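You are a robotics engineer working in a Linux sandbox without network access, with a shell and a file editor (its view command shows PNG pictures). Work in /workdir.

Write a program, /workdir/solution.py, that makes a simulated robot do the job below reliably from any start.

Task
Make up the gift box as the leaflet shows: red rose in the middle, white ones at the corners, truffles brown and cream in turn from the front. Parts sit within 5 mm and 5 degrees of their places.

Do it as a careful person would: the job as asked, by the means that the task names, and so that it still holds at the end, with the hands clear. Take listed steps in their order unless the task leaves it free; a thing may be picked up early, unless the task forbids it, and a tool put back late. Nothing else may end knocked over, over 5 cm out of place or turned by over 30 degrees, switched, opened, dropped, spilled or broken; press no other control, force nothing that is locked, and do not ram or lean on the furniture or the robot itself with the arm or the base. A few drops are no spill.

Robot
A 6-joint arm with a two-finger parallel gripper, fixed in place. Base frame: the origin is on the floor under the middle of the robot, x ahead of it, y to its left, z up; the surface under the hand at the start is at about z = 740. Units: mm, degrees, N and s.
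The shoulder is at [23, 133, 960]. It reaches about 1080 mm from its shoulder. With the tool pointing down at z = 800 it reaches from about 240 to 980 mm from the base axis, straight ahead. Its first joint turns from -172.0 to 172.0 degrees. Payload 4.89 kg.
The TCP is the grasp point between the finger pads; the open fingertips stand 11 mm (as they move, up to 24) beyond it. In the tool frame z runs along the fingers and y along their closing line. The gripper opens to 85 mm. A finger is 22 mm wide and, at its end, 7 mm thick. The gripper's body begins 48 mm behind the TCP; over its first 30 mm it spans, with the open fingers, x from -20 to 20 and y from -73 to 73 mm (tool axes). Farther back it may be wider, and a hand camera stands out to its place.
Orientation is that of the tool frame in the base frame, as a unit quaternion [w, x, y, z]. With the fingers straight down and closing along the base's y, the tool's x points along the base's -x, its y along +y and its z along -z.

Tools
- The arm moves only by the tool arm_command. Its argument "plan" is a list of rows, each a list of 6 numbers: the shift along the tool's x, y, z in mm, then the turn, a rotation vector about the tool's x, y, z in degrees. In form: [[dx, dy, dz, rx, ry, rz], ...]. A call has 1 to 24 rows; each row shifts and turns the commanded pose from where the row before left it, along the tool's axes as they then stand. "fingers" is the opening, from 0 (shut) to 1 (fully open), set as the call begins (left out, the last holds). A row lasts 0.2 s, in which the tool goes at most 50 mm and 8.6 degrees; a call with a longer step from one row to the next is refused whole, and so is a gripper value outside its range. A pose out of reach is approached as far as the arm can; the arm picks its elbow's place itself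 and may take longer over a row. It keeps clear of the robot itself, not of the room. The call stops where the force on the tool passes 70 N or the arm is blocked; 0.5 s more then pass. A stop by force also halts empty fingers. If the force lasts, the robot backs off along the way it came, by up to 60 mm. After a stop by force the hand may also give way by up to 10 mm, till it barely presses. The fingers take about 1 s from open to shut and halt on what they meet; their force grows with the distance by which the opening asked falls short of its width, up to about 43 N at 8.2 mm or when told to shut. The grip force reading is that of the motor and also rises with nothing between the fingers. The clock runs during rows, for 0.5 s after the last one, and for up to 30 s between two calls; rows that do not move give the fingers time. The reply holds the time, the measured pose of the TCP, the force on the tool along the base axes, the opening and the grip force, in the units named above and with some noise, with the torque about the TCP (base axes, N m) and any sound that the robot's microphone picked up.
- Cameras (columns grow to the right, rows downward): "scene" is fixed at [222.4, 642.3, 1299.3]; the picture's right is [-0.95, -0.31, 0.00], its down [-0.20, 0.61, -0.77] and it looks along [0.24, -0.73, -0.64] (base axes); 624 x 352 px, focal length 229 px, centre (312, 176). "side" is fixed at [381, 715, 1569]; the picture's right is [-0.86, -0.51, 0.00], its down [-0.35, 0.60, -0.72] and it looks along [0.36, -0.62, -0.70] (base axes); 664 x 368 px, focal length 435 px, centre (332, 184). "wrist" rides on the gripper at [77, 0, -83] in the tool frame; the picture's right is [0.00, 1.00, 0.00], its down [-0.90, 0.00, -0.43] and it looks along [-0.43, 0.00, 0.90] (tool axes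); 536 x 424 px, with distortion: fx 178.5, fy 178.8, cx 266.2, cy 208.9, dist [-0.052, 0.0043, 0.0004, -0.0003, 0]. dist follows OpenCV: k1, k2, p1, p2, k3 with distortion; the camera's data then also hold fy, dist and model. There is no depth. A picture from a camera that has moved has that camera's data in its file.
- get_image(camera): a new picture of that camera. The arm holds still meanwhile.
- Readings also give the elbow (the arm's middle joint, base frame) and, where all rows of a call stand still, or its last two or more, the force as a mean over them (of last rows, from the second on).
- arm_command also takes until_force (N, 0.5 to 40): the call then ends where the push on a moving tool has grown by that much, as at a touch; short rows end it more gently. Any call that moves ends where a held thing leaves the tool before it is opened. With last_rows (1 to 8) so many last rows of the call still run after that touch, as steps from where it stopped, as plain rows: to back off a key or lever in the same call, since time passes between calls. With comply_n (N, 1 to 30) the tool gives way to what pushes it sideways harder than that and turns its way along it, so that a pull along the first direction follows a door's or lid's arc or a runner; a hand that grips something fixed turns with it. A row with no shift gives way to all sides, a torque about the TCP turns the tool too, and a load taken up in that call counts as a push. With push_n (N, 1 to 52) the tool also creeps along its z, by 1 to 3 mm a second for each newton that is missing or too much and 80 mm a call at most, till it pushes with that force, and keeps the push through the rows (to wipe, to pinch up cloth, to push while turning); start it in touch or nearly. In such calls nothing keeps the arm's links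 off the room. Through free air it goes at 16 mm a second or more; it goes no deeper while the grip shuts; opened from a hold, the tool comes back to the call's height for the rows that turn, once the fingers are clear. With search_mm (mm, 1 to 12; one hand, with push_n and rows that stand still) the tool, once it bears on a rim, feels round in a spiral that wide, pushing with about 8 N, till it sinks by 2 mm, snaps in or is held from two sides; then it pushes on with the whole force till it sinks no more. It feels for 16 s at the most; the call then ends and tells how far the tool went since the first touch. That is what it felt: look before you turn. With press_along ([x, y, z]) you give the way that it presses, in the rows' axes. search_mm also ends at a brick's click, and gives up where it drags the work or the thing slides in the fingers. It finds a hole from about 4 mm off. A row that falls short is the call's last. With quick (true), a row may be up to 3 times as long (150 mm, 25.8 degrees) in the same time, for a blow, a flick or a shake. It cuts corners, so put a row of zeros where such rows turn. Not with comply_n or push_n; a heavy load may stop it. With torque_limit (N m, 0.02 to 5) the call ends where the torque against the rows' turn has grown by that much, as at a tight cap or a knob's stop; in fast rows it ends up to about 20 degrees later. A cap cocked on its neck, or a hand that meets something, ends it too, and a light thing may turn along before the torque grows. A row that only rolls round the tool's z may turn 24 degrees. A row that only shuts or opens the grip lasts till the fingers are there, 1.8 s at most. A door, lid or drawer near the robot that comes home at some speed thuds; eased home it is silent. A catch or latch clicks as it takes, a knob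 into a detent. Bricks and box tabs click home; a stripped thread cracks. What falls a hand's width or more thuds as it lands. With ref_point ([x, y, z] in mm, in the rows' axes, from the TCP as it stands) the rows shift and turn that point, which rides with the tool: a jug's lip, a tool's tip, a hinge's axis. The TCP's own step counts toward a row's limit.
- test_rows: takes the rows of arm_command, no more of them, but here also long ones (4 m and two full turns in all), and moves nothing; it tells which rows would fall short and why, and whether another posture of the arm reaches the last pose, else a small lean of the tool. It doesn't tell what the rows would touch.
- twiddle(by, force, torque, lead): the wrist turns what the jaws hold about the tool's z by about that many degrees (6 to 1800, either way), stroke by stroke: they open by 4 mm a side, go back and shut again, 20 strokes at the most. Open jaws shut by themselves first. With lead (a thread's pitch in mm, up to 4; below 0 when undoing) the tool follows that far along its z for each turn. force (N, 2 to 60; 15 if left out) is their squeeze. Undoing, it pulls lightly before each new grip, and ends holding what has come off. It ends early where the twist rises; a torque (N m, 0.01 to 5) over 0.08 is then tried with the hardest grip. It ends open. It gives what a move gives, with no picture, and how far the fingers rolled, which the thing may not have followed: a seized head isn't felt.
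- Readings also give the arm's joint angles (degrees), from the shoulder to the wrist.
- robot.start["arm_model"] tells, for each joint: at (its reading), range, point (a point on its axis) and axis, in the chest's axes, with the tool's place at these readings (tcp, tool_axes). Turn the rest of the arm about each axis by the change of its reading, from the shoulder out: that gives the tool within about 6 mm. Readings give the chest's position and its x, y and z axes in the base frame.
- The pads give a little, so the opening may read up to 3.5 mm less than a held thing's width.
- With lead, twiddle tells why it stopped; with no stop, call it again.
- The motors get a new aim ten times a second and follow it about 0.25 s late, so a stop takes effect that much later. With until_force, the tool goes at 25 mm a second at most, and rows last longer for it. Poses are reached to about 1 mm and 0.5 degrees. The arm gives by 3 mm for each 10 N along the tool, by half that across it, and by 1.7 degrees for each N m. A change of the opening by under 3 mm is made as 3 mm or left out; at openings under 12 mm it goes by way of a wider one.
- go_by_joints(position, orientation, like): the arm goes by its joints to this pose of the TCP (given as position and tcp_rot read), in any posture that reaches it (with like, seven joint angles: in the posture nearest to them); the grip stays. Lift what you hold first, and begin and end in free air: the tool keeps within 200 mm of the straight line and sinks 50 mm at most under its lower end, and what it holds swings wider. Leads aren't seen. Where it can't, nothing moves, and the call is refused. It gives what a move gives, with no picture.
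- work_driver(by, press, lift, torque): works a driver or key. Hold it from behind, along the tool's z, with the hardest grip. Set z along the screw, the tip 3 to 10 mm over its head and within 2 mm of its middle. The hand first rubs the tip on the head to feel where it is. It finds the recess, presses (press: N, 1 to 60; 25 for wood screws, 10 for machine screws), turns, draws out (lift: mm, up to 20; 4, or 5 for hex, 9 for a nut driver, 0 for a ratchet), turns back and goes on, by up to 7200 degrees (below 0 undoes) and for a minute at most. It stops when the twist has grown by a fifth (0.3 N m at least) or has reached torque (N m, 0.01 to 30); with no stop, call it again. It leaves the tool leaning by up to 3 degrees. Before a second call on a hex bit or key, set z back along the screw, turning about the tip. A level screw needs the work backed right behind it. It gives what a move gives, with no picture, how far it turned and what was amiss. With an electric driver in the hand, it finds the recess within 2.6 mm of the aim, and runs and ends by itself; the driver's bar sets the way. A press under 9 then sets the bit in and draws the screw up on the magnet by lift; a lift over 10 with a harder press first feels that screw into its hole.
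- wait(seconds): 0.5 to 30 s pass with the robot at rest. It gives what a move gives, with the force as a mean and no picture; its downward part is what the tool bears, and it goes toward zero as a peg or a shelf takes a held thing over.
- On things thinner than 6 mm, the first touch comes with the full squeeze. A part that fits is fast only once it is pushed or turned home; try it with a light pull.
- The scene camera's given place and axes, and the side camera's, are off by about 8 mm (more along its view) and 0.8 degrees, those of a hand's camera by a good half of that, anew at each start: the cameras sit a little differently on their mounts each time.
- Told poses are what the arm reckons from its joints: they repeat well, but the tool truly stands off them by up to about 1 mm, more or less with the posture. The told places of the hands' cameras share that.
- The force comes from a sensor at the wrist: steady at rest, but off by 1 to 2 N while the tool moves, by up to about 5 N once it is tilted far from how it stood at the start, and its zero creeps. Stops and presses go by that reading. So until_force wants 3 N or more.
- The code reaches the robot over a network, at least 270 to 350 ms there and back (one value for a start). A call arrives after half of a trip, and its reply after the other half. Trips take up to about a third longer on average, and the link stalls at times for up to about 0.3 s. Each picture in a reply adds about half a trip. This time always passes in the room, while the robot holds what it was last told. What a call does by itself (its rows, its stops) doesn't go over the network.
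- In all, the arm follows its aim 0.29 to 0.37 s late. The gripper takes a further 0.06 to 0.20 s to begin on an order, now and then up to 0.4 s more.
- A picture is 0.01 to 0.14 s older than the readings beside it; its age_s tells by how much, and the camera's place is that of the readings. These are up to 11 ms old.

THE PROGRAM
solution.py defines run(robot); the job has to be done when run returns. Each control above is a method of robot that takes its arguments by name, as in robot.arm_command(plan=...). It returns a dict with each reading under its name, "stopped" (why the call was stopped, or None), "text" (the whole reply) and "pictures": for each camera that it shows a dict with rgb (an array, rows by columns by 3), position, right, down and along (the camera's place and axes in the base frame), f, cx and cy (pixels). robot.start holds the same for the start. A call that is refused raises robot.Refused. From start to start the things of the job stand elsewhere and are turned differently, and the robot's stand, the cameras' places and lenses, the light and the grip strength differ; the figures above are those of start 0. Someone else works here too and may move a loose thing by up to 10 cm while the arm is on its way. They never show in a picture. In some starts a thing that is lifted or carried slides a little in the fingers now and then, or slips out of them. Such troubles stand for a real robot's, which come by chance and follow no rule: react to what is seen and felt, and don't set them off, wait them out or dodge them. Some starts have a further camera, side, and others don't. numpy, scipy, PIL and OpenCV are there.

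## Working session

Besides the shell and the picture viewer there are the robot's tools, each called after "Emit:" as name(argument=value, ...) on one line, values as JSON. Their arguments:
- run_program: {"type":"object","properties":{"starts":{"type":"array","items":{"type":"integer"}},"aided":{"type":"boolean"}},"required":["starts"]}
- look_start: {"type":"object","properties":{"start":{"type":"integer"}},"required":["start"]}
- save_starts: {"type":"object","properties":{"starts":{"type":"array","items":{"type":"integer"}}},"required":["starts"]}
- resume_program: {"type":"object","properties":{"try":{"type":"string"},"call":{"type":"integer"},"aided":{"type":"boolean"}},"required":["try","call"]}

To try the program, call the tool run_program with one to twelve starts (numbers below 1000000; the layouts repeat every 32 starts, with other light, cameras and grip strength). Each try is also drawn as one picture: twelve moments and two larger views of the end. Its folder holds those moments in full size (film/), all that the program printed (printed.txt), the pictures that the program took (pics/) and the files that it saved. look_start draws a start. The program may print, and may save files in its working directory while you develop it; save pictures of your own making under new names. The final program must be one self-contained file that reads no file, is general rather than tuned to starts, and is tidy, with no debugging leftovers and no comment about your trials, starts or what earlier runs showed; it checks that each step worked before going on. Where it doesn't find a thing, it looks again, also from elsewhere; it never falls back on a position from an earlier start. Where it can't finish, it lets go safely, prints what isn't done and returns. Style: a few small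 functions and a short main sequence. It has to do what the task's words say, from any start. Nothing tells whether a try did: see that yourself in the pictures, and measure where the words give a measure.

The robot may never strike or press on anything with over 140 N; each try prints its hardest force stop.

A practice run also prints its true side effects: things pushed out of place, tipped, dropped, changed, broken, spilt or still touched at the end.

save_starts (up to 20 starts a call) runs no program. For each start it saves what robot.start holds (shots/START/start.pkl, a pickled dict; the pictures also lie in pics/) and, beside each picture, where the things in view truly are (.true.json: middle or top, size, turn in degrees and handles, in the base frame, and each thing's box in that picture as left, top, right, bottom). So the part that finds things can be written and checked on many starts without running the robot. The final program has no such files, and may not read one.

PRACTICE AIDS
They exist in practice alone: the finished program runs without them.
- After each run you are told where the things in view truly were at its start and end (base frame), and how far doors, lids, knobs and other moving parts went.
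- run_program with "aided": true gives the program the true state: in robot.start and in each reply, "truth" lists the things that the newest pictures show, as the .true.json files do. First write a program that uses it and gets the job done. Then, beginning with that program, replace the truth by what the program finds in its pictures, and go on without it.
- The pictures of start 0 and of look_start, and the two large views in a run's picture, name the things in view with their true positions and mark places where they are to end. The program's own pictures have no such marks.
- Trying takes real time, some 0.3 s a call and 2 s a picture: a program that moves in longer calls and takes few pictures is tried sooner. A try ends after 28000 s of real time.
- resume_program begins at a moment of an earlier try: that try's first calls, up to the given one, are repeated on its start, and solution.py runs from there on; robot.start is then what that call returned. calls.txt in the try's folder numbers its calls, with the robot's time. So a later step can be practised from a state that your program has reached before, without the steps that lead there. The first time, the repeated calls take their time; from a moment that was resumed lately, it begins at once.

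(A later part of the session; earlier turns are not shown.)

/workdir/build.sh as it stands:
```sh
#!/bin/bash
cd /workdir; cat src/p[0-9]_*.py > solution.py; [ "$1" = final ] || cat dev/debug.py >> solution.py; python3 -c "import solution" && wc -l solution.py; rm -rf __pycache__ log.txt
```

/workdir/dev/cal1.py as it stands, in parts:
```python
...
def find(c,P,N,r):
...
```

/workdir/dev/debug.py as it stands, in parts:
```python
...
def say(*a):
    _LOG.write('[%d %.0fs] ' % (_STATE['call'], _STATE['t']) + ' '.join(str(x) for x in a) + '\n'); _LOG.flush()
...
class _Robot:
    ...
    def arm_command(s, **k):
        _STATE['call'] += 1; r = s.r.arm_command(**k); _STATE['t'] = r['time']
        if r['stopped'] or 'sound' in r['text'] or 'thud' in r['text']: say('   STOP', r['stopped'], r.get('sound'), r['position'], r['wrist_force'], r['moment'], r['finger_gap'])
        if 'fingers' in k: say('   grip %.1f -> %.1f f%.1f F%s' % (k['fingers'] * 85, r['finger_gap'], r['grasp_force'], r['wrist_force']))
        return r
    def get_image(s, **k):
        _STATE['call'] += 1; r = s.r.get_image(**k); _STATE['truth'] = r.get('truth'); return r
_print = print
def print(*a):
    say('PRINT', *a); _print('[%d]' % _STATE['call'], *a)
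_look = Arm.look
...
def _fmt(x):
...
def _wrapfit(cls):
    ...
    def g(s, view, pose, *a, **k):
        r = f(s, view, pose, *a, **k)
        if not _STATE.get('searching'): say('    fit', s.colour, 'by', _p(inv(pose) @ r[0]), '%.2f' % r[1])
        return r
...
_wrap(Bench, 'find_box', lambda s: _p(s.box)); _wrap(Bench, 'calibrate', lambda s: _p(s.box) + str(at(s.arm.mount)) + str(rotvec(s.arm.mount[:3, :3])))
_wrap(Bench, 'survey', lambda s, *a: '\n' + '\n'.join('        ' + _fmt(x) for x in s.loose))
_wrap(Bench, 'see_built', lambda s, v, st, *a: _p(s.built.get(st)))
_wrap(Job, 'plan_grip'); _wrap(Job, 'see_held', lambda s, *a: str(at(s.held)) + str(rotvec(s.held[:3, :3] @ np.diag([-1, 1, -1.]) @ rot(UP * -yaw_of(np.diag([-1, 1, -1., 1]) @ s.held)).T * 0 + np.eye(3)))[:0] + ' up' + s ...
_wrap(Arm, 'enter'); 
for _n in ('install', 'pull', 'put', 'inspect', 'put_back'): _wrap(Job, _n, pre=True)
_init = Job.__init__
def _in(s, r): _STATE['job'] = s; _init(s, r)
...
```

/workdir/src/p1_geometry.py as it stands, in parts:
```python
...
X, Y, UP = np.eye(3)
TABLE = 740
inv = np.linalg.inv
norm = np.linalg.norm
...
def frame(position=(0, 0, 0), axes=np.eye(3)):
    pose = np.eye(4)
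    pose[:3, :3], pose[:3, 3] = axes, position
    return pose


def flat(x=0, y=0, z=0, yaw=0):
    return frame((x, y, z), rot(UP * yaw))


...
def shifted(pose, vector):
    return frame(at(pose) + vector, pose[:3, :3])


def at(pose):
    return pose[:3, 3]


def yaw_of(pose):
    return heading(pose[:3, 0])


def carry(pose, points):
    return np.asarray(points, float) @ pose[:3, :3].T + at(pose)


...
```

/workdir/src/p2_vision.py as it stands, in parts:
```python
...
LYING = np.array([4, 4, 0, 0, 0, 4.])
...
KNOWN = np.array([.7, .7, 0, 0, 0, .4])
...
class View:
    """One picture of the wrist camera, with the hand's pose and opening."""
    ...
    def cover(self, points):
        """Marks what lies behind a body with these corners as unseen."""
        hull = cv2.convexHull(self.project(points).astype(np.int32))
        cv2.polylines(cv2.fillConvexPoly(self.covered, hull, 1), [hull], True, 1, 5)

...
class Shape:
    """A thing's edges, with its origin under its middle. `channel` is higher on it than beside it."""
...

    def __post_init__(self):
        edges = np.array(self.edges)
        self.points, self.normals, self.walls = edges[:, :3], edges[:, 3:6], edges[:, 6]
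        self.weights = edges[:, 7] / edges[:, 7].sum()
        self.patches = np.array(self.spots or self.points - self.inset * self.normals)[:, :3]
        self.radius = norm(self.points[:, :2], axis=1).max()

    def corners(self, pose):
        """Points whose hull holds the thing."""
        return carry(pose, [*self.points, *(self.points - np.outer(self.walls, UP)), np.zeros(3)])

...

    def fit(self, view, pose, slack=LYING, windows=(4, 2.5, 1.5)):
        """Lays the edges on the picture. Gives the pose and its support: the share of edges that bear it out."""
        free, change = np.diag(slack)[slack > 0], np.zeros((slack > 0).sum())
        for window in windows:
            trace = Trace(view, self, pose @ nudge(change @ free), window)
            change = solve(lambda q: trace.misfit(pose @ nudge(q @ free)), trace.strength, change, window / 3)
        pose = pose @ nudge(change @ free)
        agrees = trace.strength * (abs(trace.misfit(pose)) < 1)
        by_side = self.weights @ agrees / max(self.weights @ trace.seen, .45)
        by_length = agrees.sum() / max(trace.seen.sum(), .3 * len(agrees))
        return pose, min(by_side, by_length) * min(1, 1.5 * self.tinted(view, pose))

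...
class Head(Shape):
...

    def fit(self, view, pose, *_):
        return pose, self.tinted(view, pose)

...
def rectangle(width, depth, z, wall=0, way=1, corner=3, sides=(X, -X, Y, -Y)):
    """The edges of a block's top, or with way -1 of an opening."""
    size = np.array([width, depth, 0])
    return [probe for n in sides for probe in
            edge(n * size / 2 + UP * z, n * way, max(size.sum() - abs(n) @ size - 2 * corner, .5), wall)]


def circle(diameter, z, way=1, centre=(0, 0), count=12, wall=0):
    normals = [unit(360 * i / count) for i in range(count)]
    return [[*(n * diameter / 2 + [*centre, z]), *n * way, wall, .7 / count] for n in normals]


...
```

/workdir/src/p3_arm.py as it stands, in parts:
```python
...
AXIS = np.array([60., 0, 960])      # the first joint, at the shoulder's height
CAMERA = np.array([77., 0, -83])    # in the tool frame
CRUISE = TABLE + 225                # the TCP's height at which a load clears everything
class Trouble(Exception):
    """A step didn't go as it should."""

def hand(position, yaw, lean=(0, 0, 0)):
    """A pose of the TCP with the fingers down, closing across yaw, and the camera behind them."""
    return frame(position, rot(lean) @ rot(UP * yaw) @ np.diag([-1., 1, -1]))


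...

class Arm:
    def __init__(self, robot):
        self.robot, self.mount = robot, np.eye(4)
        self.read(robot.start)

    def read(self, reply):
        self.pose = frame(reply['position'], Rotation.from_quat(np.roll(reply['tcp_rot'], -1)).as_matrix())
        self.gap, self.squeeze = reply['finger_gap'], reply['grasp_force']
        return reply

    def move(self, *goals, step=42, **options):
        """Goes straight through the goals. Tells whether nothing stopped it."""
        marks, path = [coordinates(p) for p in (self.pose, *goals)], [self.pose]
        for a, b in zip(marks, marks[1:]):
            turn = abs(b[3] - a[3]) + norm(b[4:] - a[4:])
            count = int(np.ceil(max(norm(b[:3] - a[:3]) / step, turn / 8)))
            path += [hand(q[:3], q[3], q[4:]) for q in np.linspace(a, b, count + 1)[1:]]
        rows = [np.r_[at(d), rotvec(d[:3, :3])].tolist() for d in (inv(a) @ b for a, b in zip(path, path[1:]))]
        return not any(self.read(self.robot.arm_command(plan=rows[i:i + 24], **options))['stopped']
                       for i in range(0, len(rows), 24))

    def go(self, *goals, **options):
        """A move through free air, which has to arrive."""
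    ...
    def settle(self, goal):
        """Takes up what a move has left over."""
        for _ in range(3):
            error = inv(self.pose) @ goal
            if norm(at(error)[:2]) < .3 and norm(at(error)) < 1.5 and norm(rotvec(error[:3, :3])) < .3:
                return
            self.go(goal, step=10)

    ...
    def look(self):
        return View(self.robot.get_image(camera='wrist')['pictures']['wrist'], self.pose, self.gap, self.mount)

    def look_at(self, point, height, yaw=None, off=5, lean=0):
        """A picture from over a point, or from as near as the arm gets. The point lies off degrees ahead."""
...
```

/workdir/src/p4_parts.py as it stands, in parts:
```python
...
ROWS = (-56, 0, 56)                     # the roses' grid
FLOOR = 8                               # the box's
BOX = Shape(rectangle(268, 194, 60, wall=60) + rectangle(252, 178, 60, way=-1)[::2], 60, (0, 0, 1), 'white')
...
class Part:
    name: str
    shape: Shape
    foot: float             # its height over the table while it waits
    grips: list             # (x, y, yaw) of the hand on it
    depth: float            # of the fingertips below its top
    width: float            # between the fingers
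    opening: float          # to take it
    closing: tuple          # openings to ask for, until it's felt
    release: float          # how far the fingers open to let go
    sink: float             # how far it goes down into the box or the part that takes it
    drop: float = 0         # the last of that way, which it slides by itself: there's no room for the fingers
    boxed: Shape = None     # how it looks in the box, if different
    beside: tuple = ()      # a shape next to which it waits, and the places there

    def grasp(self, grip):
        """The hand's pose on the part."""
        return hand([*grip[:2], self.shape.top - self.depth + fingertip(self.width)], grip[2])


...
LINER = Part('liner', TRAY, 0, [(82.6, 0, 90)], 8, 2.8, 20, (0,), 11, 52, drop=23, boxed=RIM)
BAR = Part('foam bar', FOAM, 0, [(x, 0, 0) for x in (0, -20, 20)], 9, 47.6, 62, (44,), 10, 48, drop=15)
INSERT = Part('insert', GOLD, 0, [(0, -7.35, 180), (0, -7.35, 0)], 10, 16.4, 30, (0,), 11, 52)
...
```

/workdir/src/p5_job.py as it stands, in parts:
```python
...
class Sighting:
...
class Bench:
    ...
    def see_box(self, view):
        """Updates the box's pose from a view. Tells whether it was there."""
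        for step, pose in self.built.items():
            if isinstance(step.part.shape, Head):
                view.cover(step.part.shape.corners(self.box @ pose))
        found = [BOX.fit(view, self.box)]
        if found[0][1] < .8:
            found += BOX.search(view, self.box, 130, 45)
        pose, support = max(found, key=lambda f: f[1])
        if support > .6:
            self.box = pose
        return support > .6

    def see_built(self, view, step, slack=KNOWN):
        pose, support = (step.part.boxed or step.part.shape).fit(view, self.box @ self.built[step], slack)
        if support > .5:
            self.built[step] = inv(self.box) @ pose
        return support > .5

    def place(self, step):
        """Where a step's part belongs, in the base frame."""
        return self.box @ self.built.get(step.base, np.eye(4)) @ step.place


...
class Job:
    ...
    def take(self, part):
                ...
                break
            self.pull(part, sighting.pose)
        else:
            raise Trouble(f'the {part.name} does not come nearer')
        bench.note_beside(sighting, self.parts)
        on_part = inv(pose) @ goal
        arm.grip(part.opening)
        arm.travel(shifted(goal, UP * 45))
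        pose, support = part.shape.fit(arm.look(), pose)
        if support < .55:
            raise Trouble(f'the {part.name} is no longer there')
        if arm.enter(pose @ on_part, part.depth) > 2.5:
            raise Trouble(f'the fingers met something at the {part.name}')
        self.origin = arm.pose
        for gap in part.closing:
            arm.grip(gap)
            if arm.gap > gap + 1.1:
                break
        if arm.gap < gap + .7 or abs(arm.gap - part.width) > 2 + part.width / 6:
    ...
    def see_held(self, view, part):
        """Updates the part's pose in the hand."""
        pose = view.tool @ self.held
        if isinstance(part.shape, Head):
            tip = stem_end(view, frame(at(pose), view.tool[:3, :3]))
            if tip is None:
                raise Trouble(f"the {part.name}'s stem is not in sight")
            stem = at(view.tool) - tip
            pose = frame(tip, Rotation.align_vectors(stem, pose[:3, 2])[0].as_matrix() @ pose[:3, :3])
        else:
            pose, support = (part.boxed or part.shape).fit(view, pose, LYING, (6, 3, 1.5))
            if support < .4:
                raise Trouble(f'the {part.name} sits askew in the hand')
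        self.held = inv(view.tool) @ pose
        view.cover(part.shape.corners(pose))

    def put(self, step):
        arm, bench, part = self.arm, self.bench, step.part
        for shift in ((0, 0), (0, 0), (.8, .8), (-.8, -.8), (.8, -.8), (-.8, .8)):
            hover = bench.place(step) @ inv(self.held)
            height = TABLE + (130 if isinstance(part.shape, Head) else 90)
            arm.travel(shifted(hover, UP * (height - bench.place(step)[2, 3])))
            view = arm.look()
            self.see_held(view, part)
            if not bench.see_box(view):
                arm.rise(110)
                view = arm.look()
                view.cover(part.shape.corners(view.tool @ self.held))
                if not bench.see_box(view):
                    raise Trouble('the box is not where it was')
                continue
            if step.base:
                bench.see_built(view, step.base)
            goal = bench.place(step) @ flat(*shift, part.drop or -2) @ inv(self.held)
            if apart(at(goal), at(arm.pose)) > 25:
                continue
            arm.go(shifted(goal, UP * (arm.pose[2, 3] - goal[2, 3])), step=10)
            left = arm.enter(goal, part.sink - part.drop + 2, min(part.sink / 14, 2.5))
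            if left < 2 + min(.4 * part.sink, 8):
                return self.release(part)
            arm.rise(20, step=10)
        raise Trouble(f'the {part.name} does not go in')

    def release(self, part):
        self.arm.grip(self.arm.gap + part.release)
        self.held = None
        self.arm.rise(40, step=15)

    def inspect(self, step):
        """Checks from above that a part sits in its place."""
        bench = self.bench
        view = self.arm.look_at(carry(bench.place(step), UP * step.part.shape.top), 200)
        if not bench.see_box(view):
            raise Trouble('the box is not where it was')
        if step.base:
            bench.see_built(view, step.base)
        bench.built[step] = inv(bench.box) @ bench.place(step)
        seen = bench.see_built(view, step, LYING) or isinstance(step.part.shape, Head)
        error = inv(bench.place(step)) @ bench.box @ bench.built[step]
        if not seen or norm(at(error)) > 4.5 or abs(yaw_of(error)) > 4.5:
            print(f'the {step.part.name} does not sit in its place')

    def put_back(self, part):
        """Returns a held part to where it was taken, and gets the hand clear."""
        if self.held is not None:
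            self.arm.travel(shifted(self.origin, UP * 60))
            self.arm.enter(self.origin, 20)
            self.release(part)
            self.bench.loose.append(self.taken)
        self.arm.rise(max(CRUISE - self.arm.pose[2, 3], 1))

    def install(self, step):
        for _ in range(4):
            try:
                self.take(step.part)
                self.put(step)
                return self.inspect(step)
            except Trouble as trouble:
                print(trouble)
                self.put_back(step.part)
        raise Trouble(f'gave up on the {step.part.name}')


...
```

View /workdir/tmp/a.png

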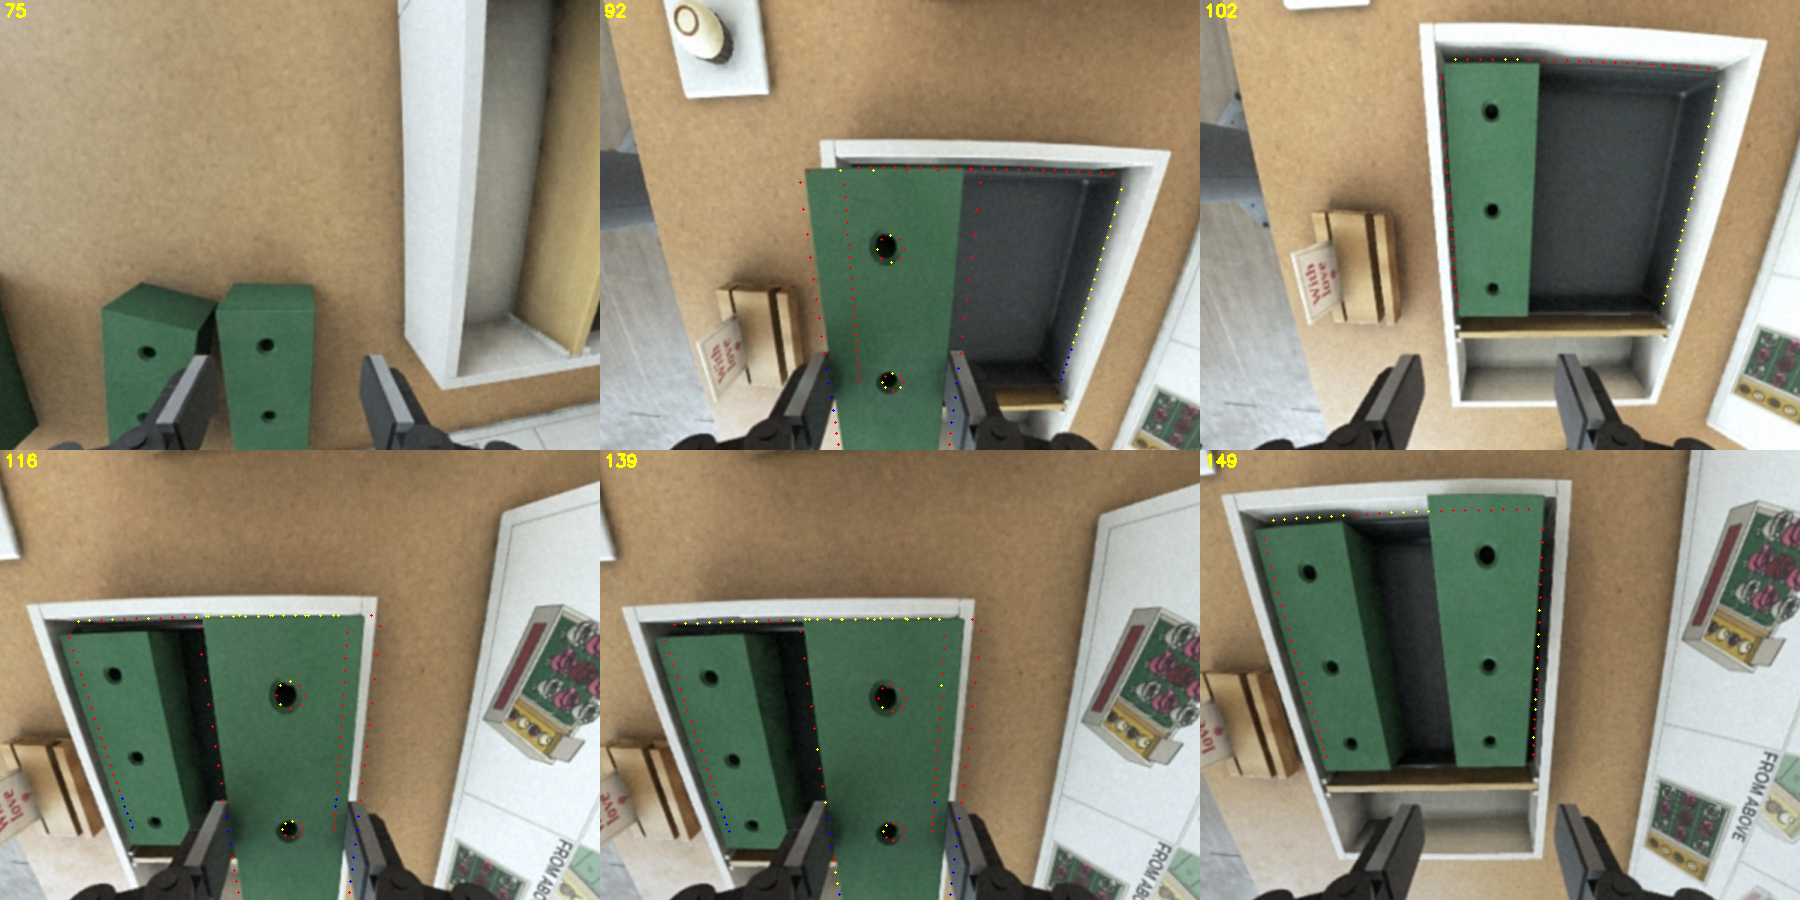

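```bash
cd /workdir; cat > dev/ed.py <<'E'
def edit(f,*pairs):
    s=open(f).read()
    for a,b in zip(pairs[::2],pairs[1::2]):
        assert s.count(a)==1,(s.count(a),a)
        s=s.replace(a,b)
    open(f,'w').write(s)
def between(f,a,b,new):
    s=open(f).read(); i=s.index(a); j=s.index(b,i+1) if b else len(s); open(f,'w').write(s[:i]+new+s[j:])
E
python3 - <<'E'
exec(open('dev/ed.py').read())
edit('src/p3_arm.py','[77., 0, -83]','[77., 0, -82]',
"if norm(at(error)[:2]) < .3 and","if norm(at(error)[:2]) < .5 and")
between('src/p3_arm.py','class Arm:','    def move','''class Arm:
    def __init__(self, robot):
        self.robot, self.mount = robot, np.eye(4)
        self.offsets = []       # of the TCP's place, as the camera's data give it, from its readings
        self.read(robot.start)

    def read(self, reply):
        self.reading = frame(reply['position'], Rotation.from_quat(np.roll(reply['tcp_rot'], -1)).as_matrix())
        self.pose = shifted(self.reading, np.mean(self.offsets or [0], axis=0))
        self.gap, self.stopped = reply['finger_gap'], reply.get('stopped')
        if 'left the tool' in (self.stopped or ''):
            raise Slip('the part slipped out of the fingers')
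        return reply

''')
edit('src/p3_arm.py','''        return View(self.robot.get_image(camera='wrist')['pictures']['wrist'], self.pose, self.gap, self.mount)
''','''        picture = self.robot.get_image(camera='wrist')['pictures']['wrist']
        self.offsets.append(picture['position'] - carry(self.reading, CAMERA))
        self.pose = shifted(self.reading, self.offsets[-1])
        return View(picture, self.pose, self.gap, self.mount)
''','''def hand(position''','''class Slip(Trouble):
    """The held part has left the fingers."""


def hand(position''')
edit('src/p2_vision.py','windows=(4, 2.5, 1.5)):','windows=(4, 2.5, 1.5), least=.45):',
'max(self.weights @ trace.seen, .45)','max(self.weights @ trace.seen, least)','.3 * len(agrees))','.67 * least * len(agrees))',
'def fit(self, view, pose, *_):','def fit(self, view, pose, *_, **__):')
between('src/p4_parts.py','FOAM =','GOLD =','''HOLES = [probe for x in ROWS for probe in circle(9, 43, -1, (x, 0), 8)]
FOAM = Shape(rectangle(159, 54, 44, wall=44) + HOLES, 44, (-.8, 1, -.2), 'green')
''')
edit('src/p4_parts.py',"    beside: tuple","    gripped: Shape = None   # how it looks in the hand, if different again\n    beside: tuple",
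"10, 48, drop=15)","""10, 48, drop=15,
           boxed=replace(FOAM, edges=rectangle(159, 54, 44) + HOLES),
           gripped=replace(FOAM, edges=rectangle(159, 48, 44, wall=44) + HOLES))""",
"""    def grasp(self""","""    def __post_init__(self):
        self.boxed = self.boxed or self.shape
        self.gripped = self.gripped or self.boxed

    def grasp(self""")
edit('src/p5_job.py','''        found = [BOX.fit(view, self.box)]
        if found[0][1] < .8:''','''        found = [BOX.fit(view, self.box, least=.2)]
        if found[0][1] < .75:''',
'''        pose, support = (step.part.boxed or step.part.shape).fit(view, self.box @ self.built[step], slack)
''','''        for other, pose in self.built.items():
            if other.base is step:
                view.cover(other.part.shape.corners(self.box @ pose))
        pose, support = step.part.boxed.fit(view, self.box @ self.built[step], slack, least=.2)
''',
'''(part.boxed or part.shape).fit(view, pose, LYING, (6, 3, 1.5))''','''part.gripped.fit(view, pose, np.r_[abs(self.held[:3, :3].T @ [4, .3, 0]), 0, 0, .3], (6, 3, 1.5))''',
'''            if step.base:
                bench.see_built(view, step.base)
            goal''','''            if step.base and step.base.part is not LINER:
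                bench.see_built(view, step.base)
            goal''',
'''                return self.release(part)
''','''                arm.look()
                return self.release(part)
''',
'''            except Trouble as trouble:
                print(trouble)
''','''            except Slip as slip:
                print(slip)
                self.held = None
                self.bench.loose.append(Sighting(step.part.shape, flat(*at(self.arm.pose)[:2], TABLE), 1))
                self.put_back(step.part)
                self.arm.look_at(at(self.bench.loose[-1].pose), 300)
            except Trouble as trouble:
                print(trouble)
''')
between('src/p5_job.py','    def inspect','    def put_back','''    def inspect(self, step):
        """Checks from above that a part sits in its place."""
        bench = self.bench
        vantage = bench.box @ flat(20, 0, FLOOR) if step.part in (LINER, BAR) else bench.place(step)
        view = self.arm.look_at(carry(vantage, UP * step.part.shape.top), 200)
        if not bench.see_box(view):
            raise Trouble('the box is not where it was')
        bench.built[step] = inv(bench.box) @ bench.place(step)
        seen = bench.see_built(view, step, LYING)
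        if step.base:
            bench.see_built(view, step.base)
        error = inv(bench.place(step)) @ bench.box @ bench.built[step]
        if not seen or norm(at(error)) > 4.5 or abs(yaw_of(error)) > 4.5:
            print(f'the {step.part.name} does not sit in its place')

''')
edit('dev/debug.py',"_init = Job.__init__","""_ins = Job.install
def _inst(s, step):
    try: _ins(s, step)
    except Trouble as t: print('SKIP', t)
Job.install = _inst
_init = Job.__init__""",
"'\\n' + '\\n'.join('        ' + _fmt(x) for x in s.loose)","' '.join(_fmt(x) for x in s.loose)",
"if not _STATE.get('searching'): say(","if not _STATE.get('searching') and not (s is BOX and a and a[0] is KNOWN): say(",
"r['stopped'], r.get('sound')","(r['stopped'] or '')[:60], r['text'][r['text'].find('sound'):][:60] if 'sound' in r['text'] else ''")
edit('dev/debug.py',"    say('PRINT', *a); _print('[%d]' % _STATE['call'], *a)","    say('PRINT', *a); _print('[%d]' % _STATE['call'], *a, end='; ')")
E
./build.sh
```

```text
1015 solution.py
```

Emit:
run_program(starts=[32,33,35,36,37,38], aided=true)

```text
start 32: the program ran to its end; ended at 1453 s after 786 calls; force stops 0; side effects: gift rose1 is still touched; picture: runs/016_start32/film.png
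truly, at the start (base frame, mm): wooden gift box middle [757.0, 39.0, 770.0], turned -90.0 degrees; plywood divider middle [603.0, 87.0, 771.0], turned 14.0 degrees; plastic liner middle [646.0, -205.0, 758.0], turned -91.0 degrees; foam bar middle [849.0, -140.0, 762.0], turned -1.0 degrees; foam bar middle [906.0, -274.0, 762.0], turned -30.0 degrees; foam bar middle [881.0, -438.0, 762.0], turned -51.0 degrees; short rose middle [760.0, 441.0, 795.0], turned -70.0 degrees; short rose middle [831.0, 469.0, 795.0], turned -30.0 degrees; short rose middle [740.0, 274.0, 795.0], turned 10.0 degrees; short rose middle [810.0, 300.0, 795.0], turned 50.0 degrees; short rose middle [884.0, 324.0, 795.0], turned 90.0 degrees; short rose middle [686.0, 414.0, 795.0], turned 130.0 degrees; short rose middle [855.0, 395.0, 795.0], turned 170.0 degrees; short rose middle [714.0, 343.0, 795.0], turned -150.0 degrees; short rose middle [785.0, 369.0, 795.0], turned -110.0 degrees; truffle insert middle [640.0, -478.0, 765.0], turned 133.0 degrees
truly, at the end (base frame, mm): wooden gift box middle [757.0, 39.0, 770.0], turned -90.0 degrees; plywood divider middle [758.0, -18.0, 773.0], turned 90.0 degrees; plastic liner middle [757.0, 78.0, 766.0], turned -91.0 degrees; foam bar middle [701.0, 78.0, 774.0], turned -91.0 degrees; foam bar middle [812.0, 78.0, 774.0], turned -90.0 degrees; foam bar middle [757.0, 79.0, 774.0], turned -90.0 degrees; short rose middle [700.0, 21.0, 801.0], turned 150.0 degrees; short rose middle [649.0, -569.0, 1106.0], turned -121.0 degrees; short rose middle [813.0, 135.0, 801.0], turned -28.0 degrees; short rose middle [757.0, 136.0, 801.0], turned -40.0 degrees; short rose middle [754.0, 79.0, 801.0], turned -31.0 degrees; short rose middle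 [875.0, 253.0, 754.0], turned 173.0 degrees; short rose middle [701.0, 132.0, 801.0], turned 146.0 degrees; short rose middle [813.0, 77.0, 801.0], turned 139.0 degrees; short rose middle [811.0, 22.0, 801.0], turned 147.0 degrees; truffle insert middle [758.0, -56.0, 773.0], turned -90.0 degrees
[59] the part slipped out of the fingers; [152] the foam bar sits askew in the hand; [230] the brown truffle sits askew in the hand; [249] the brown truffle sits askew in the hand; [272] the brown truffle sits askew in the hand; [292] the brown truffle sits askew in the hand; [299] SKIP gave up on the brown truffle; [382] the fingers met something at the card; [393] the fingers met something at the card; [401] the fingers met something at the card; [410] the fingers met something at the card; [411] SKIP gave up on the card; [589] the part slipped out of the fingers; [645] no pink rose is in sight; [667] the part slipped out of the fingers; [694] no pink rose is in sight; [712] no pink rose is in sight; [713] SKIP gave up on the pink rose; [730] no pink rose is in sight; [748] no pink rose is in sight; [766] no pink rose is in sight; [784] no pink rose is in sight; [785] SKIP gave up on the pink rose; [785] The gift box is made up.;

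start 33: the program ran to its end; ended at 1449 s after 777 calls; force stops 0; side effects: none; picture: runs/016_start33/film.png
truly, at the start (base frame, mm): wooden gift box middle [732.0, -60.0, 770.0], turned -86.0 degrees; plywood divider middle [574.0, -88.0, 771.0], turned 1.0 degrees; plastic liner middle [577.0, -341.0, 758.0], turned -89.0 degrees; foam bar middle [802.0, -267.0, 762.0], turned -5.0 degrees; foam bar middle [862.0, -373.0, 762.0], turned -21.0 degrees; foam bar middle [824.0, -526.0, 762.0], turned -17.0 degrees; short rose middle [745.0, 351.0, 795.0], turned -79.0 degrees; short rose middle [819.0, 367.0, 795.0], turned -39.0 degrees; short rose middle [698.0, 190.0, 795.0], turned 1.0 degrees; short rose middle [771.0, 204.0, 795.0], turned 41.0 degrees; short rose middle [849.0, 216.0, 795.0], turned 81.0 degrees; short rose middle [667.0, 337.0, 795.0], turned 121.0 degrees; short rose middle [831.0, 291.0, 795.0], turned 161.0 degrees; short rose middle [683.0, 262.0, 795.0], turned -159.0 degrees; short rose middle [758.0, 276.0, 795.0], turned -119.0 degrees; truffle insert middle [592.0, -580.0, 765.0], turned 166.0 degrees
truly, at the end (base frame, mm): wooden gift box middle [732.0, -60.0, 770.0], turned -86.0 degrees; plywood divider middle [737.0, -116.0, 773.0], turned 95.0 degrees; plastic liner middle [728.0, -21.0, 766.0], turned -86.0 degrees; foam bar middle [672.0, -25.0, 774.0], turned -85.0 degrees; foam bar middle [784.0, -17.0, 774.0], turned -86.0 degrees; foam bar middle [727.0, -21.0, 774.0], turned -86.0 degrees; short rose middle [666.0, 30.0, 801.0], turned 153.0 degrees; short rose middle [728.0, -76.0, 801.0], turned -38.0 degrees; short rose middle [780.0, 40.0, 801.0], turned -24.0 degrees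; short rose middle [722.0, 34.0, 801.0], turned -34.0 degrees; short rose middle [725.0, -20.0, 801.0], turned -38.0 degrees; short rose middle [972.0, 363.0, 751.0], turned 29.0 degrees; short rose middle [786.0, 290.0, 788.0], turned 138.0 degrees; short rose middle [786.0, -18.0, 801.0], turned 144.0 degrees; short rose middle [787.0, -74.0, 801.0], turned 151.0 degrees; truffle insert middle [740.0, -155.0, 773.0], turned -86.0 degrees
[120] the foam bar sits askew in the hand; [140] the foam bar sits askew in the hand; [385] the part slipped out of the fingers; [430] the part slipped out of the fingers; [503] no white rose is in sight; [534] the white rose is no longer there; [542] the white rose is no longer there; [550] the white rose is no longer there; [551] SKIP gave up on the white rose; [588] the part slipped out of the fingers; [649] the part slipped out of the fingers; [709] no pink rose is in sight; [731] no pink rose is in sight; [753] no pink rose is in sight; [775] no pink rose is in sight; [776] SKIP gave up on the pink rose; [776] The gift box is made up.;

start 35: the program ran to its end; ended at 1828 s after 1081 calls; force stops 0; side effects: none; picture: runs/016_start35/film.png
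truly, at the start (base frame, mm): wooden gift box middle [694.0, -20.0, 770.0], turned -92.0 degrees; plywood divider middle [551.0, 16.0, 771.0], turned -14.0 degrees; plastic liner middle [585.0, -277.0, 758.0], turned -95.0 degrees; foam bar middle [789.0, -213.0, 762.0], turned 0.0 degrees; foam bar middle [839.0, -350.0, 762.0], turned -4.0 degrees; foam bar middle [841.0, -542.0, 762.0], turned -118.0 degrees; short rose middle [722.0, 346.0, 795.0], turned -90.0 degrees; short rose middle [798.0, 347.0, 795.0], turned -50.0 degrees; short rose middle [645.0, 196.0, 795.0], turned -10.0 degrees; short rose middle [719.0, 196.0, 795.0], turned 30.0 degrees; short rose middle [798.0, 193.0, 795.0], turned 70.0 degrees; short rose middle [643.0, 346.0, 795.0], turned 110.0 degrees; short rose middle [795.0, 270.0, 795.0], turned 150.0 degrees; short rose middle [644.0, 270.0, 795.0], turned -170.0 degrees; short rose middle [720.0, 269.0, 795.0], turned -130.0 degrees; truffle insert middle [603.0, -578.0, 765.0], turned -90.0 degrees
truly, at the end (base frame, mm): wooden gift box middle [694.0, -20.0, 770.0], turned -92.0 degrees; plywood divider middle [692.0, -77.0, 773.0], turned -91.0 degrees; plastic liner middle [693.0, 21.0, 766.0], turned -92.0 degrees; foam bar middle [627.0, 45.0, 819.0], turned -85.0 degrees; foam bar middle [750.0, 20.0, 774.0], turned -92.0 degrees; foam bar middle [695.0, 22.0, 774.0], turned -91.0 degrees; short rose middle [722.0, 346.0, 795.0], turned -90.0 degrees; short rose middle [798.0, 347.0, 795.0], turned -50.0 degrees; short rose middle [676.0, 144.0, 786.0], turned 4.0 degrees; short rose middle [720.0, 197.0, 795.0], turned 50.0 degrees; short rose middle [693.0, 21.0, 801.0], turned -42.0 degrees; short rose middle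 [638.0, 306.0, 787.0], turned -156.0 degrees; short rose middle [747.0, -36.0, 801.0], turned 148.0 degrees; short rose middle [751.0, 20.0, 801.0], turned 138.0 degrees; short rose middle [750.0, 75.0, 801.0], turned 147.0 degrees; truffle insert middle [691.0, -115.0, 773.0], turned -91.0 degrees
[103] the part slipped out of the fingers; [111] the foam bar is no longer there; [168] the foam bar sits askew in the hand; [343] the card sits askew in the hand; [366] the card sits askew in the hand; [386] the card sits askew in the hand; [412] the card sits askew in the hand; [418] SKIP gave up on the card; [556] the box is not where it was; [581] the fingers met something at the white rose; [594] the fingers met something at the white rose; [607] the fingers met something at the white rose; [608] SKIP gave up on the white rose; [620] the fingers met something at the white rose; [633] the fingers met something at the white rose; [646] the fingers met something at the white rose; [656] the fingers met something at the white rose; [657] SKIP gave up on the white rose; [703] the box is not where it was; [733] the box is not where it was; [756] the part slipped out of the fingers; [776] the box is not where it was; [782] SKIP gave up on the pink rose; [819] the pink rose does not go in; [863] the pink rose does not go in; [920] the pink rose does not go in; [966] the pink rose does not go in; [973] SKIP gave up on the pink rose; [993] the box is not where it was; [1017] the box is not where it was; [1046] the box is not where it was; [1071] the box is not where it was; [1080] SKIP gave up on the pink rose; [1080] The gift box is made up.;

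start 36: the program ran to its end; ended at 1004 s after 525 calls; force stops 0; side effects: gift rose4 is still touched; picture: runs/016_start36/film.png
truly, at the start (base frame, mm): wooden gift box middle [831.0, 43.0, 770.0], turned -93.0 degrees; plywood divider middle [663.0, -9.0, 771.0], turned -18.0 degrees; plastic liner middle [701.0, -211.0, 758.0], turned -79.0 degrees; foam bar middle [875.0, -209.0, 762.0], turned 101.0 degrees; foam bar middle [821.0, -439.0, 762.0], turned -3.0 degrees; foam bar middle [974.0, -345.0, 762.0], turned -1.0 degrees; short rose middle [801.0, 387.0, 795.0], turned -92.0 degrees; short rose middle [877.0, 386.0, 795.0], turned -52.0 degrees; short rose middle [720.0, 239.0, 795.0], turned -12.0 degrees; short rose middle [794.0, 237.0, 795.0], turned 28.0 degrees; short rose middle [872.0, 232.0, 795.0], turned 68.0 degrees; short rose middle [722.0, 390.0, 795.0], turned 108.0 degrees; short rose middle [871.0, 309.0, 795.0], turned 148.0 degrees; short rose middle [721.0, 313.0, 795.0], turned -172.0 degrees; short rose middle [797.0, 310.0, 795.0], turned -132.0 degrees; truffle insert middle [702.0, -355.0, 765.0], turned -90.0 degrees
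truly, at the end (base frame, mm): wooden gift box middle [831.0, 43.0, 770.0], turned -93.0 degrees; plywood divider middle [826.0, -13.0, 773.0], turned -93.0 degrees; plastic liner middle [833.0, 83.0, 766.0], turned 86.0 degrees; foam bar middle [752.0, -162.0, 792.0], turned 119.0 degrees; foam bar middle [777.0, 89.0, 790.0], turned -94.0 degrees; foam bar middle [889.0, 80.0, 774.0], turned -94.0 degrees; short rose middle [801.0, 387.0, 795.0], turned -92.0 degrees; short rose middle [877.0, 386.0, 795.0], turned -52.0 degrees; short rose middle [720.0, 239.0, 795.0], turned -12.0 degrees; short rose middle [794.0, 237.0, 795.0], turned 28.0 degrees; short rose middle [832.0, 44.0, 920.0], turned -42.0 degrees; short rose middle [722.0, 390.0, 795.0], turned 108.0 degrees; short rose middle [871.0, 309.0, 795.0], turned 148.0 degrees; short rose middle [721.0, 313.0, 795.0], turned -172.0 degrees; short rose middle [797.0, 310.0, 795.0], turned -132.0 degrees; truffle insert middle [826.0, -53.0, 773.0], turned -94.0 degrees
[35] the part slipped out of the fingers; [100] the part slipped out of the fingers; [181] no foam bar is in sight; [199] no foam bar is in sight; [217] no foam bar is in sight; [235] no foam bar is in sight; [236] SKIP gave up on the foam bar; [248] the part slipped out of the fingers; [263] the part slipped out of the fingers; [286] the insert sits askew in the hand; [374] the brown truffle sits askew in the hand; [444] the card sits askew in the hand; [464] the card sits askew in the hand; [485] the card sits askew in the hand; [502] the card sits askew in the hand; [511] SKIP gave up on the card; ], [np.float64(60.0), np.float64(-87.0), np.float64(36.0), np.float64(-0.0), np.float64(-1.0), np.float64(-0.0), 0, 0.047619047619047616], [np.float64(67.5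), np.float64(-87.0), np.float64(36.0), np.float64(-0.0), np.float64(-1.0), np.float64(-0.0), 0, 0.047619047619047616], [np.float64(75.0), np.float64(-87.0), np.float64(36.0), np.float64(-0.0), np.float64(-1.0), np.float64(-0.0), 0, 0.047619047619047616]], top=36, channel=(-0.33, -0.33, -0.33), colour='black', period=180, inset=4, spots=None, grain=3, twins=()), beside=()), place=array([[  1. ,   0. ,   0. , -38.3],
       [  0. ,   1. ,   0. ,   0. ],
       [  0. ,   0. ,   1. ,   8. ],
       [  0. ,   0. ,   0. ,   1. ]]), base=None))

start 37: the program ran to its end; ended at 2108 s after 1187 calls; force stops 0; side effects: none; picture: runs/016_start37/film.png
truly, at the start (base frame, mm): wooden gift box middle [778.0, -74.0, 770.0], turned -98.0 degrees; plywood divider middle [591.0, -156.0, 771.0], turned 0.0 degrees; plastic liner middle [633.0, -374.0, 758.0], turned -87.0 degrees; foam bar middle [869.0, -294.0, 762.0], turned -13.0 degrees; foam bar middle [874.0, -419.0, 762.0], turned 1.0 degrees; foam bar middle [769.0, -618.0, 762.0], turned -91.0 degrees; short rose middle [787.0, 285.0, 795.0], turned -79.0 degrees; short rose middle [861.0, 301.0, 795.0], turned -39.0 degrees; short rose middle [742.0, 123.0, 795.0], turned 1.0 degrees; short rose middle [814.0, 137.0, 795.0], turned 41.0 degrees; short rose middle [892.0, 150.0, 795.0], turned 81.0 degrees; short rose middle [710.0, 269.0, 795.0], turned 121.0 degrees; short rose middle [874.0, 225.0, 795.0], turned 161.0 degrees; short rose middle [726.0, 195.0, 795.0], turned -159.0 degrees; short rose middle [801.0, 209.0, 795.0], turned -119.0 degrees; truffle insert middle [628.0, -538.0, 765.0], turned 82.0 degrees
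truly, at the end (base frame, mm): wooden gift box middle [778.0, -75.0, 770.0], turned -98.0 degrees; plywood divider middle [770.0, -130.0, 773.0], turned 82.0 degrees; plastic liner middle [784.0, -36.0, 766.0], turned -98.0 degrees; foam bar middle [728.0, -28.0, 774.0], turned -98.0 degrees; foam bar middle [838.0, -43.0, 774.0], turned -98.0 degrees; foam bar middle [782.0, -34.0, 790.0], turned -98.0 degrees; short rose middle [735.0, 28.0, 801.0], turned 151.0 degrees; short rose middle [1041.0, 269.0, 750.0], turned -24.0 degrees; short rose middle [847.0, 13.0, 801.0], turned -38.0 degrees; short rose middle [843.0, 173.0, 787.0], turned -40.0 degrees; short rose middle [780.0, -39.0, 812.0], turned -73.0 degrees; short rose middle [802.0, -20.0, 840.0], turned -131.0 degrees; short rose middle [850.0, 257.0, 787.0], turned 66.0 degrees; short rose middle [841.0, -44.0, 801.0], turned 129.0 degrees; short rose middle [829.0, -99.0, 801.0], turned 141.0 degrees; truffle insert middle [765.0, -170.0, 773.0], turned -98.0 degrees
[306] the card sits askew in the hand; [454] the part slipped out of the fingers; [515] the white rose does not go in; [566] no white rose is in sight; [606] no white rose is in sight; [607] SKIP gave up on the white rose; [641] no white rose is in sight; [679] no white rose is in sight; [721] the white rose is no longer there; [729] the white rose is no longer there; [730] SKIP gave up on the white rose; [768] the part slipped out of the fingers; [807] the pink rose does not sit in its place; [866] the pink rose does not go in; [935] the pink rose does not go in; [982] the pink rose is no longer there; [1029] no pink rose is in sight; [1030] SKIP gave up on the pink rose; [1068] no pink rose is in sight; [1107] no pink rose is in sight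; [1142] the pink rose is no longer there; [1185] the pink rose is no longer there; [1186] SKIP gave up on the pink rose; [1186] The gift box is made up.;

start 38: the program ran to its end; ended at 769 s after 451 calls; force stops 0; side effects: gift truffle2 is still touched; picture: runs/016_start38/film.png
truly, at the start (base frame, mm): wooden gift box middle [707.0, -51.0, 770.0], turned -88.0 degrees; plywood divider middle [539.0, -98.0, 771.0], turned -6.0 degrees; plastic liner middle [584.0, -305.0, 758.0], turned -85.0 degrees; foam bar middle [810.0, -242.0, 762.0], turned -3.0 degrees; foam bar middle [821.0, -352.0, 762.0], turned -13.0 degrees; foam bar middle [782.0, -547.0, 762.0], turned -157.0 degrees; short rose middle [714.0, 297.0, 795.0], turned -97.0 degrees; short rose middle [789.0, 290.0, 795.0], turned -57.0 degrees; short rose middle [621.0, 157.0, 795.0], turned -17.0 degrees; short rose middle [695.0, 149.0, 795.0], turned 23.0 degrees; short rose middle [773.0, 137.0, 795.0], turned 63.0 degrees; short rose middle [636.0, 306.0, 795.0], turned 103.0 degrees; short rose middle [778.0, 214.0, 795.0], turned 143.0 degrees; short rose middle [629.0, 230.0, 795.0], turned -177.0 degrees; short rose middle [704.0, 221.0, 795.0], turned -137.0 degrees; truffle insert middle [600.0, -568.0, 765.0], turned -153.0 degrees
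truly, at the end (base frame, mm): wooden gift box middle [708.0, -51.0, 770.0], turned -88.0 degrees; plywood divider middle [711.0, -107.0, 773.0], turned 92.0 degrees; plastic liner middle [583.0, -313.0, 758.0], turned -85.0 degrees; foam bar middle [734.0, -133.0, 821.0], turned -45.0 degrees; foam bar middle [822.0, -351.0, 762.0], turned -14.0 degrees; foam bar middle [784.0, -548.0, 762.0], turned -157.0 degrees; short rose middle [714.0, 297.0, 795.0], turned -97.0 degrees; short rose middle [789.0, 290.0, 795.0], turned -57.0 degrees; short rose middle [621.0, 157.0, 795.0], turned -17.0 degrees; short rose middle [695.0, 149.0, 795.0], turned 23.0 degrees; short rose middle [773.0, 137.0, 795.0], turned 63.0 degrees; short rose middle [636.0, 306.0, 795.0], turned 103.0 degrees; short rose middle [778.0, 214.0, 795.0], turned 143.0 degrees; short rose middle [629.0, 230.0, 795.0], turned -177.0 degrees; short rose middle [704.0, 221.0, 795.0], turned -137.0 degrees; truffle insert middle [600.0, -569.0, 765.0], turned -155.0 degrees
[57] the liner sits askew in the hand; [77] the liner sits askew in the hand; [96] the part slipped out of the fingers; [115] the liner sits askew in the hand; [123] SKIP gave up on the liner; [155] the foam bar sits askew in the hand; [191] the foam bar sits askew in the hand; [210] the part slipped out of the fingers; [235] the foam bar sits askew in the hand; [244] SKIP gave up on the foam bar; [255] the foam bar sits askew in the hand; [259] SKIP the part slipped out of the fingers; [271] the foam bar sits askew in the hand; [278] SKIP the part slipped out of the fingers; [310] the insert sits askew in the hand; [345] the box is not where it was; [396] the insert does not go in; [431] the insert sits askew in the hand; [437] SKIP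 gave up on the insert; 38.0), np.float64(-0.5000000000000001), np.float64(0.8660254037844386), np.float64(-0.0), 0, 0.05833333333333333], [np.float64(12.557368354874356), np.float64(43.64999999999999), np.float64(38.0), np.float64(-0.8660254037844384), np.float64(0.5000000000000004), np.float64(-0.0), 0, 0.05833333333333333]], top=38, channel=(0, 1, -1), colour='gold', period=360, inset=2.5, spots=None, grain=3, twins=(array([[ -1. ,  -0. ,   0. ,   0. ],
       [  0. ,  -1. ,   0. , -14.7],
       [  0. ,   0. ,   1. ,   0. ],
       [  0. ,   0. ,   0. ,   1. ]]),)), beside=()), place=array([[ 1.,  0.,  0., 95.],
       [ 0.,  1.,  0.,  0.],
       [ 0.,  0.,  1.,  8.],
       [ 0.,  0.,  0.,  1.]]), base=None)
```

```bash
cd /workdir; for s in 32 33 35 36 37 38; do echo == $s; grep -B3 "left the tool" runs/016_start$s/log.txt | grep -v '^--' | grep -E "grip |STOP|PUT" | sed 's/stopped in row/row/; s/the held thing left.*comm[a-z]*//; s/: the held.*  \[/ [/' | cut -c1-150; done; grep -h END runs/016_*/log.txt
```

```text
== 32
[58 121s]    grip 0.0 -> 2.9 f32.8 F[-0.5, 0.3, 0.7]
[59 122s]    STOP row 3:   [645.6, -286.8, 836.7] [-0.4, 0.8, -0.1] [-0.12, -0.05, 0.01] 0.0
[586 1074s]    grip 43.0 -> 43.6 f0.1 F[-0.8, -0.2, 0.4]
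[587 1076s]    grip 40.0 -> 40.5 f0.1 F[-1.0, -0.4, 0.5]
[588 1078s]    grip 37.0 -> 37.6 f0.0 F[-0.9, -0.2, 0.4]
[589 1080s]    STOP row 1:   [683.4, 415.1, 837.8] [-0.9, -0.2, 0.7] [0.01, -0.13, -0.01] 34.1
[664 1211s]    grip 43.0 -> 43.1 f0.2 F[-0.4, 0.0, 1.0]
[665 1213s]    grip 40.0 -> 40.5 f0.0 F[-0.5, -0.3, 1.1]
[666 1215s]    grip 37.0 -> 37.2 f0.0 F[-0.2, -0.4, 0.9]
[667 1216s]    STOP row 1:   [832.5, 469.2, 837.5] [-0.3, -0.2, 1.2] [0.04, -0.03, 0.01] 35.2
== 33
[382 754s]    grip 40.0 -> 40.0 f0.1 F[0.3, 0.4, 0.6]
[383 756s]    grip 37.0 -> 37.3 f0.1 F[0.4, 0.2, 0.2]
[384 758s]    grip 34.0 -> 35.6 f0.0 F[-0.4, 0.4, 0.3]
[385 760s]    STOP row 3:   [758.7, 274.6, 882.0] [0.4, 0.7, -0.1] [-0.1, 0.04, 0.02] 34.4
[427 830s]    grip 43.0 -> 43.6 f0.1 F[-0.3, 0.4, 0.6]
[428 831s]    grip 40.0 -> 40.3 f0.0 F[-0.2, 0.4, 0.6]
[429 833s]    grip 37.0 -> 37.6 f0.0 F[-0.5, 0.5, 0.6]
[430 835s]    STOP row 1:   [827.6, 289.5, 836.5] [-0.1, 0.5, 0.8] [-0.06, -0.05, 0.02] 34.7
[585 1108s]    grip 43.0 -> 43.2 f0.0 F[-0.2, 0.3, 0.1]
[586 1110s]    grip 40.0 -> 40.3 f0.0 F[0.1, 0.5, 0.1]
[587 1112s]    grip 37.0 -> 37.3 f0.0 F[-0.2, 0.5, 0.2]
[588 1114s]    STOP row 1:   [770.1, 205.3, 838.0] [-0.2, 0.5, 0.1] [-0.07, -0.05, 0.03] 36.4
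[646 1214s]    grip 43.0 -> 43.6 f0.0 F[-0.3, 0.1, 0.2]
[647 1216s]    grip 40.0 -> 40.3 f0.0 F[-0.1, 0.3, 0.3]
[648 1217s]    grip 37.0 -> 37.6 f0.1 F[0.0, 0.1, 0.1]
[649 1219s]    STOP row 1:   [665.9, 337.3, 837.6] [-0.4, 0.4, 0.3] [-0.06, -0.08, 0.04] 34.4
== 35
[102 202s]    grip 44.0 -> 48.0 f14.6 F[-0.4, 0.1, 3.9]
[103 203s]    STOP row 3:   [839.1, -350.0, 841.5] [0.0, -0.2, 0.0] [0.04, 0.02, 0.01] 44.1
[753 1318s]    grip 43.0 -> 43.2 f0.1 F[-0.8, 0.3, 0.6]
[754 1320s]    grip 40.0 -> 40.5 f0.2 F[-0.7, 0.5, 0.6]
[755 1322s]    grip 37.0 -> 37.5 f0.1 F[-0.5, 0.3, 0.9]
[756 1324s]    STOP row 1:   [642.2, 346.7, 838.2] [-0.8, 0.2, 0.7] [0.02, -0.07, 0.02] 33.9
== 36
[33 78s]    grip 0.0 -> 5.9 f29.6 F[-0.1, -0.4, 0.3]
[34 79s] PUT divider
[35 80s]    STOP row 1:   [662.2, -9.1, 859.0] [-0.3, -0.1, -0.3] [-0.01, -0.06, 0.01] 0.0
[98 190s]    grip 44.0 -> 48.3 f12.4 F[-0.9, -0.2, 3.2]
[99 191s] PUT foam bar
[100 194s]    STOP row 9:   [766.7, -72.9, 964.3] [-0.3, -0.2, -0.4] [0.02, -0.04, 0.01] 44.1
[246 513s]    grip 0.0 -> 16.4 f30.6 F[0.4, -0.1, 0.3]
[247 515s] PUT insert
[248 517s]    STOP row 7:   [738.8, -245.5, 965.3] [-0.1, -0.5, -0.1] [0.07, -0.02, 0.02] 0.0
[261 536s]    grip 0.0 -> 16.4 f30.9 F[0.3, -0.1, 0.3]
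[262 537s] PUT insert
[263 539s]    STOP row 5:   [712.3, -308.3, 963.8] [0.4, -0.4, 0.0] [0.04, 0.08, 0.02] 0.0
== 37
[452 836s]    STOP row 3: the force on the tool changed by as much a  [732.7, 28.2, 893.2] [0.0, -0.6, -1.6] [0.03, 0.04, -0.01] 35.6
[454 839s]    STOP row 2:   [730.7, 28.1, 964.4] [0.3, -0.2, -0.9] [0.0, 0.05, -0.01] 34.0
[765 1395s]    grip 40.0 -> 40.3 f0.1 F[0.6, 0.4, -0.2]
[766 1397s]    grip 37.0 -> 37.6 f0.0 F[0.8, 0.5, -0.1]
[767 1399s]    grip 34.0 -> 37.3 f0.0 F[0.8, 0.5, -0.1]
[768 1400s]    STOP row 1:   [708.3, 269.7, 850.9] [0.3, 0.1, -0.5] [-0.02, 0.05, -0.01] 34.0
== 38
[94 189s]    grip 0.0 -> 2.9 f36.0 F[-0.1, -0.1, -0.2]
[95 190s] PUT liner
[96 192s]    STOP row 6:   [617.7, -321.7, 964.8] [0.1, -0.1, -0.7] [0.01, 0.01, -0.03] 0.0
[208 372s]    grip 44.0 -> 47.2 f17.7 F[-0.3, 1.4, 2.3]
[209 374s] PUT foam bar
[210 377s]    STOP row 11:   [700.6, -113.5, 964.6] [0.5, 0.7, -0.8] [-0.11, 0.05, -0.04] 42.4
[255 452s] PUT_BACK foam bar
[259 463s]    STOP row 8:   [819.7, -350.2, 806.1] [0.9, 0.7, -0.3] [-0.09, 0.12, -0.04] 43.6
[271 487s] PUT_BACK foam bar
[278 503s]    STOP row 7:   [781.4, -546.7, 806.1] [0.7, 0.4, -0.3] [-0.05, 0.11, -0.03] 42.8
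[786 1453s] END real 918 s
[777 1449s] END real 883 s
[1081 1828s] END real 1108 s
[525 1003s] END real 602 s
[1187 2108s] END real 1296 s
[451 769s] END real 492 s
```

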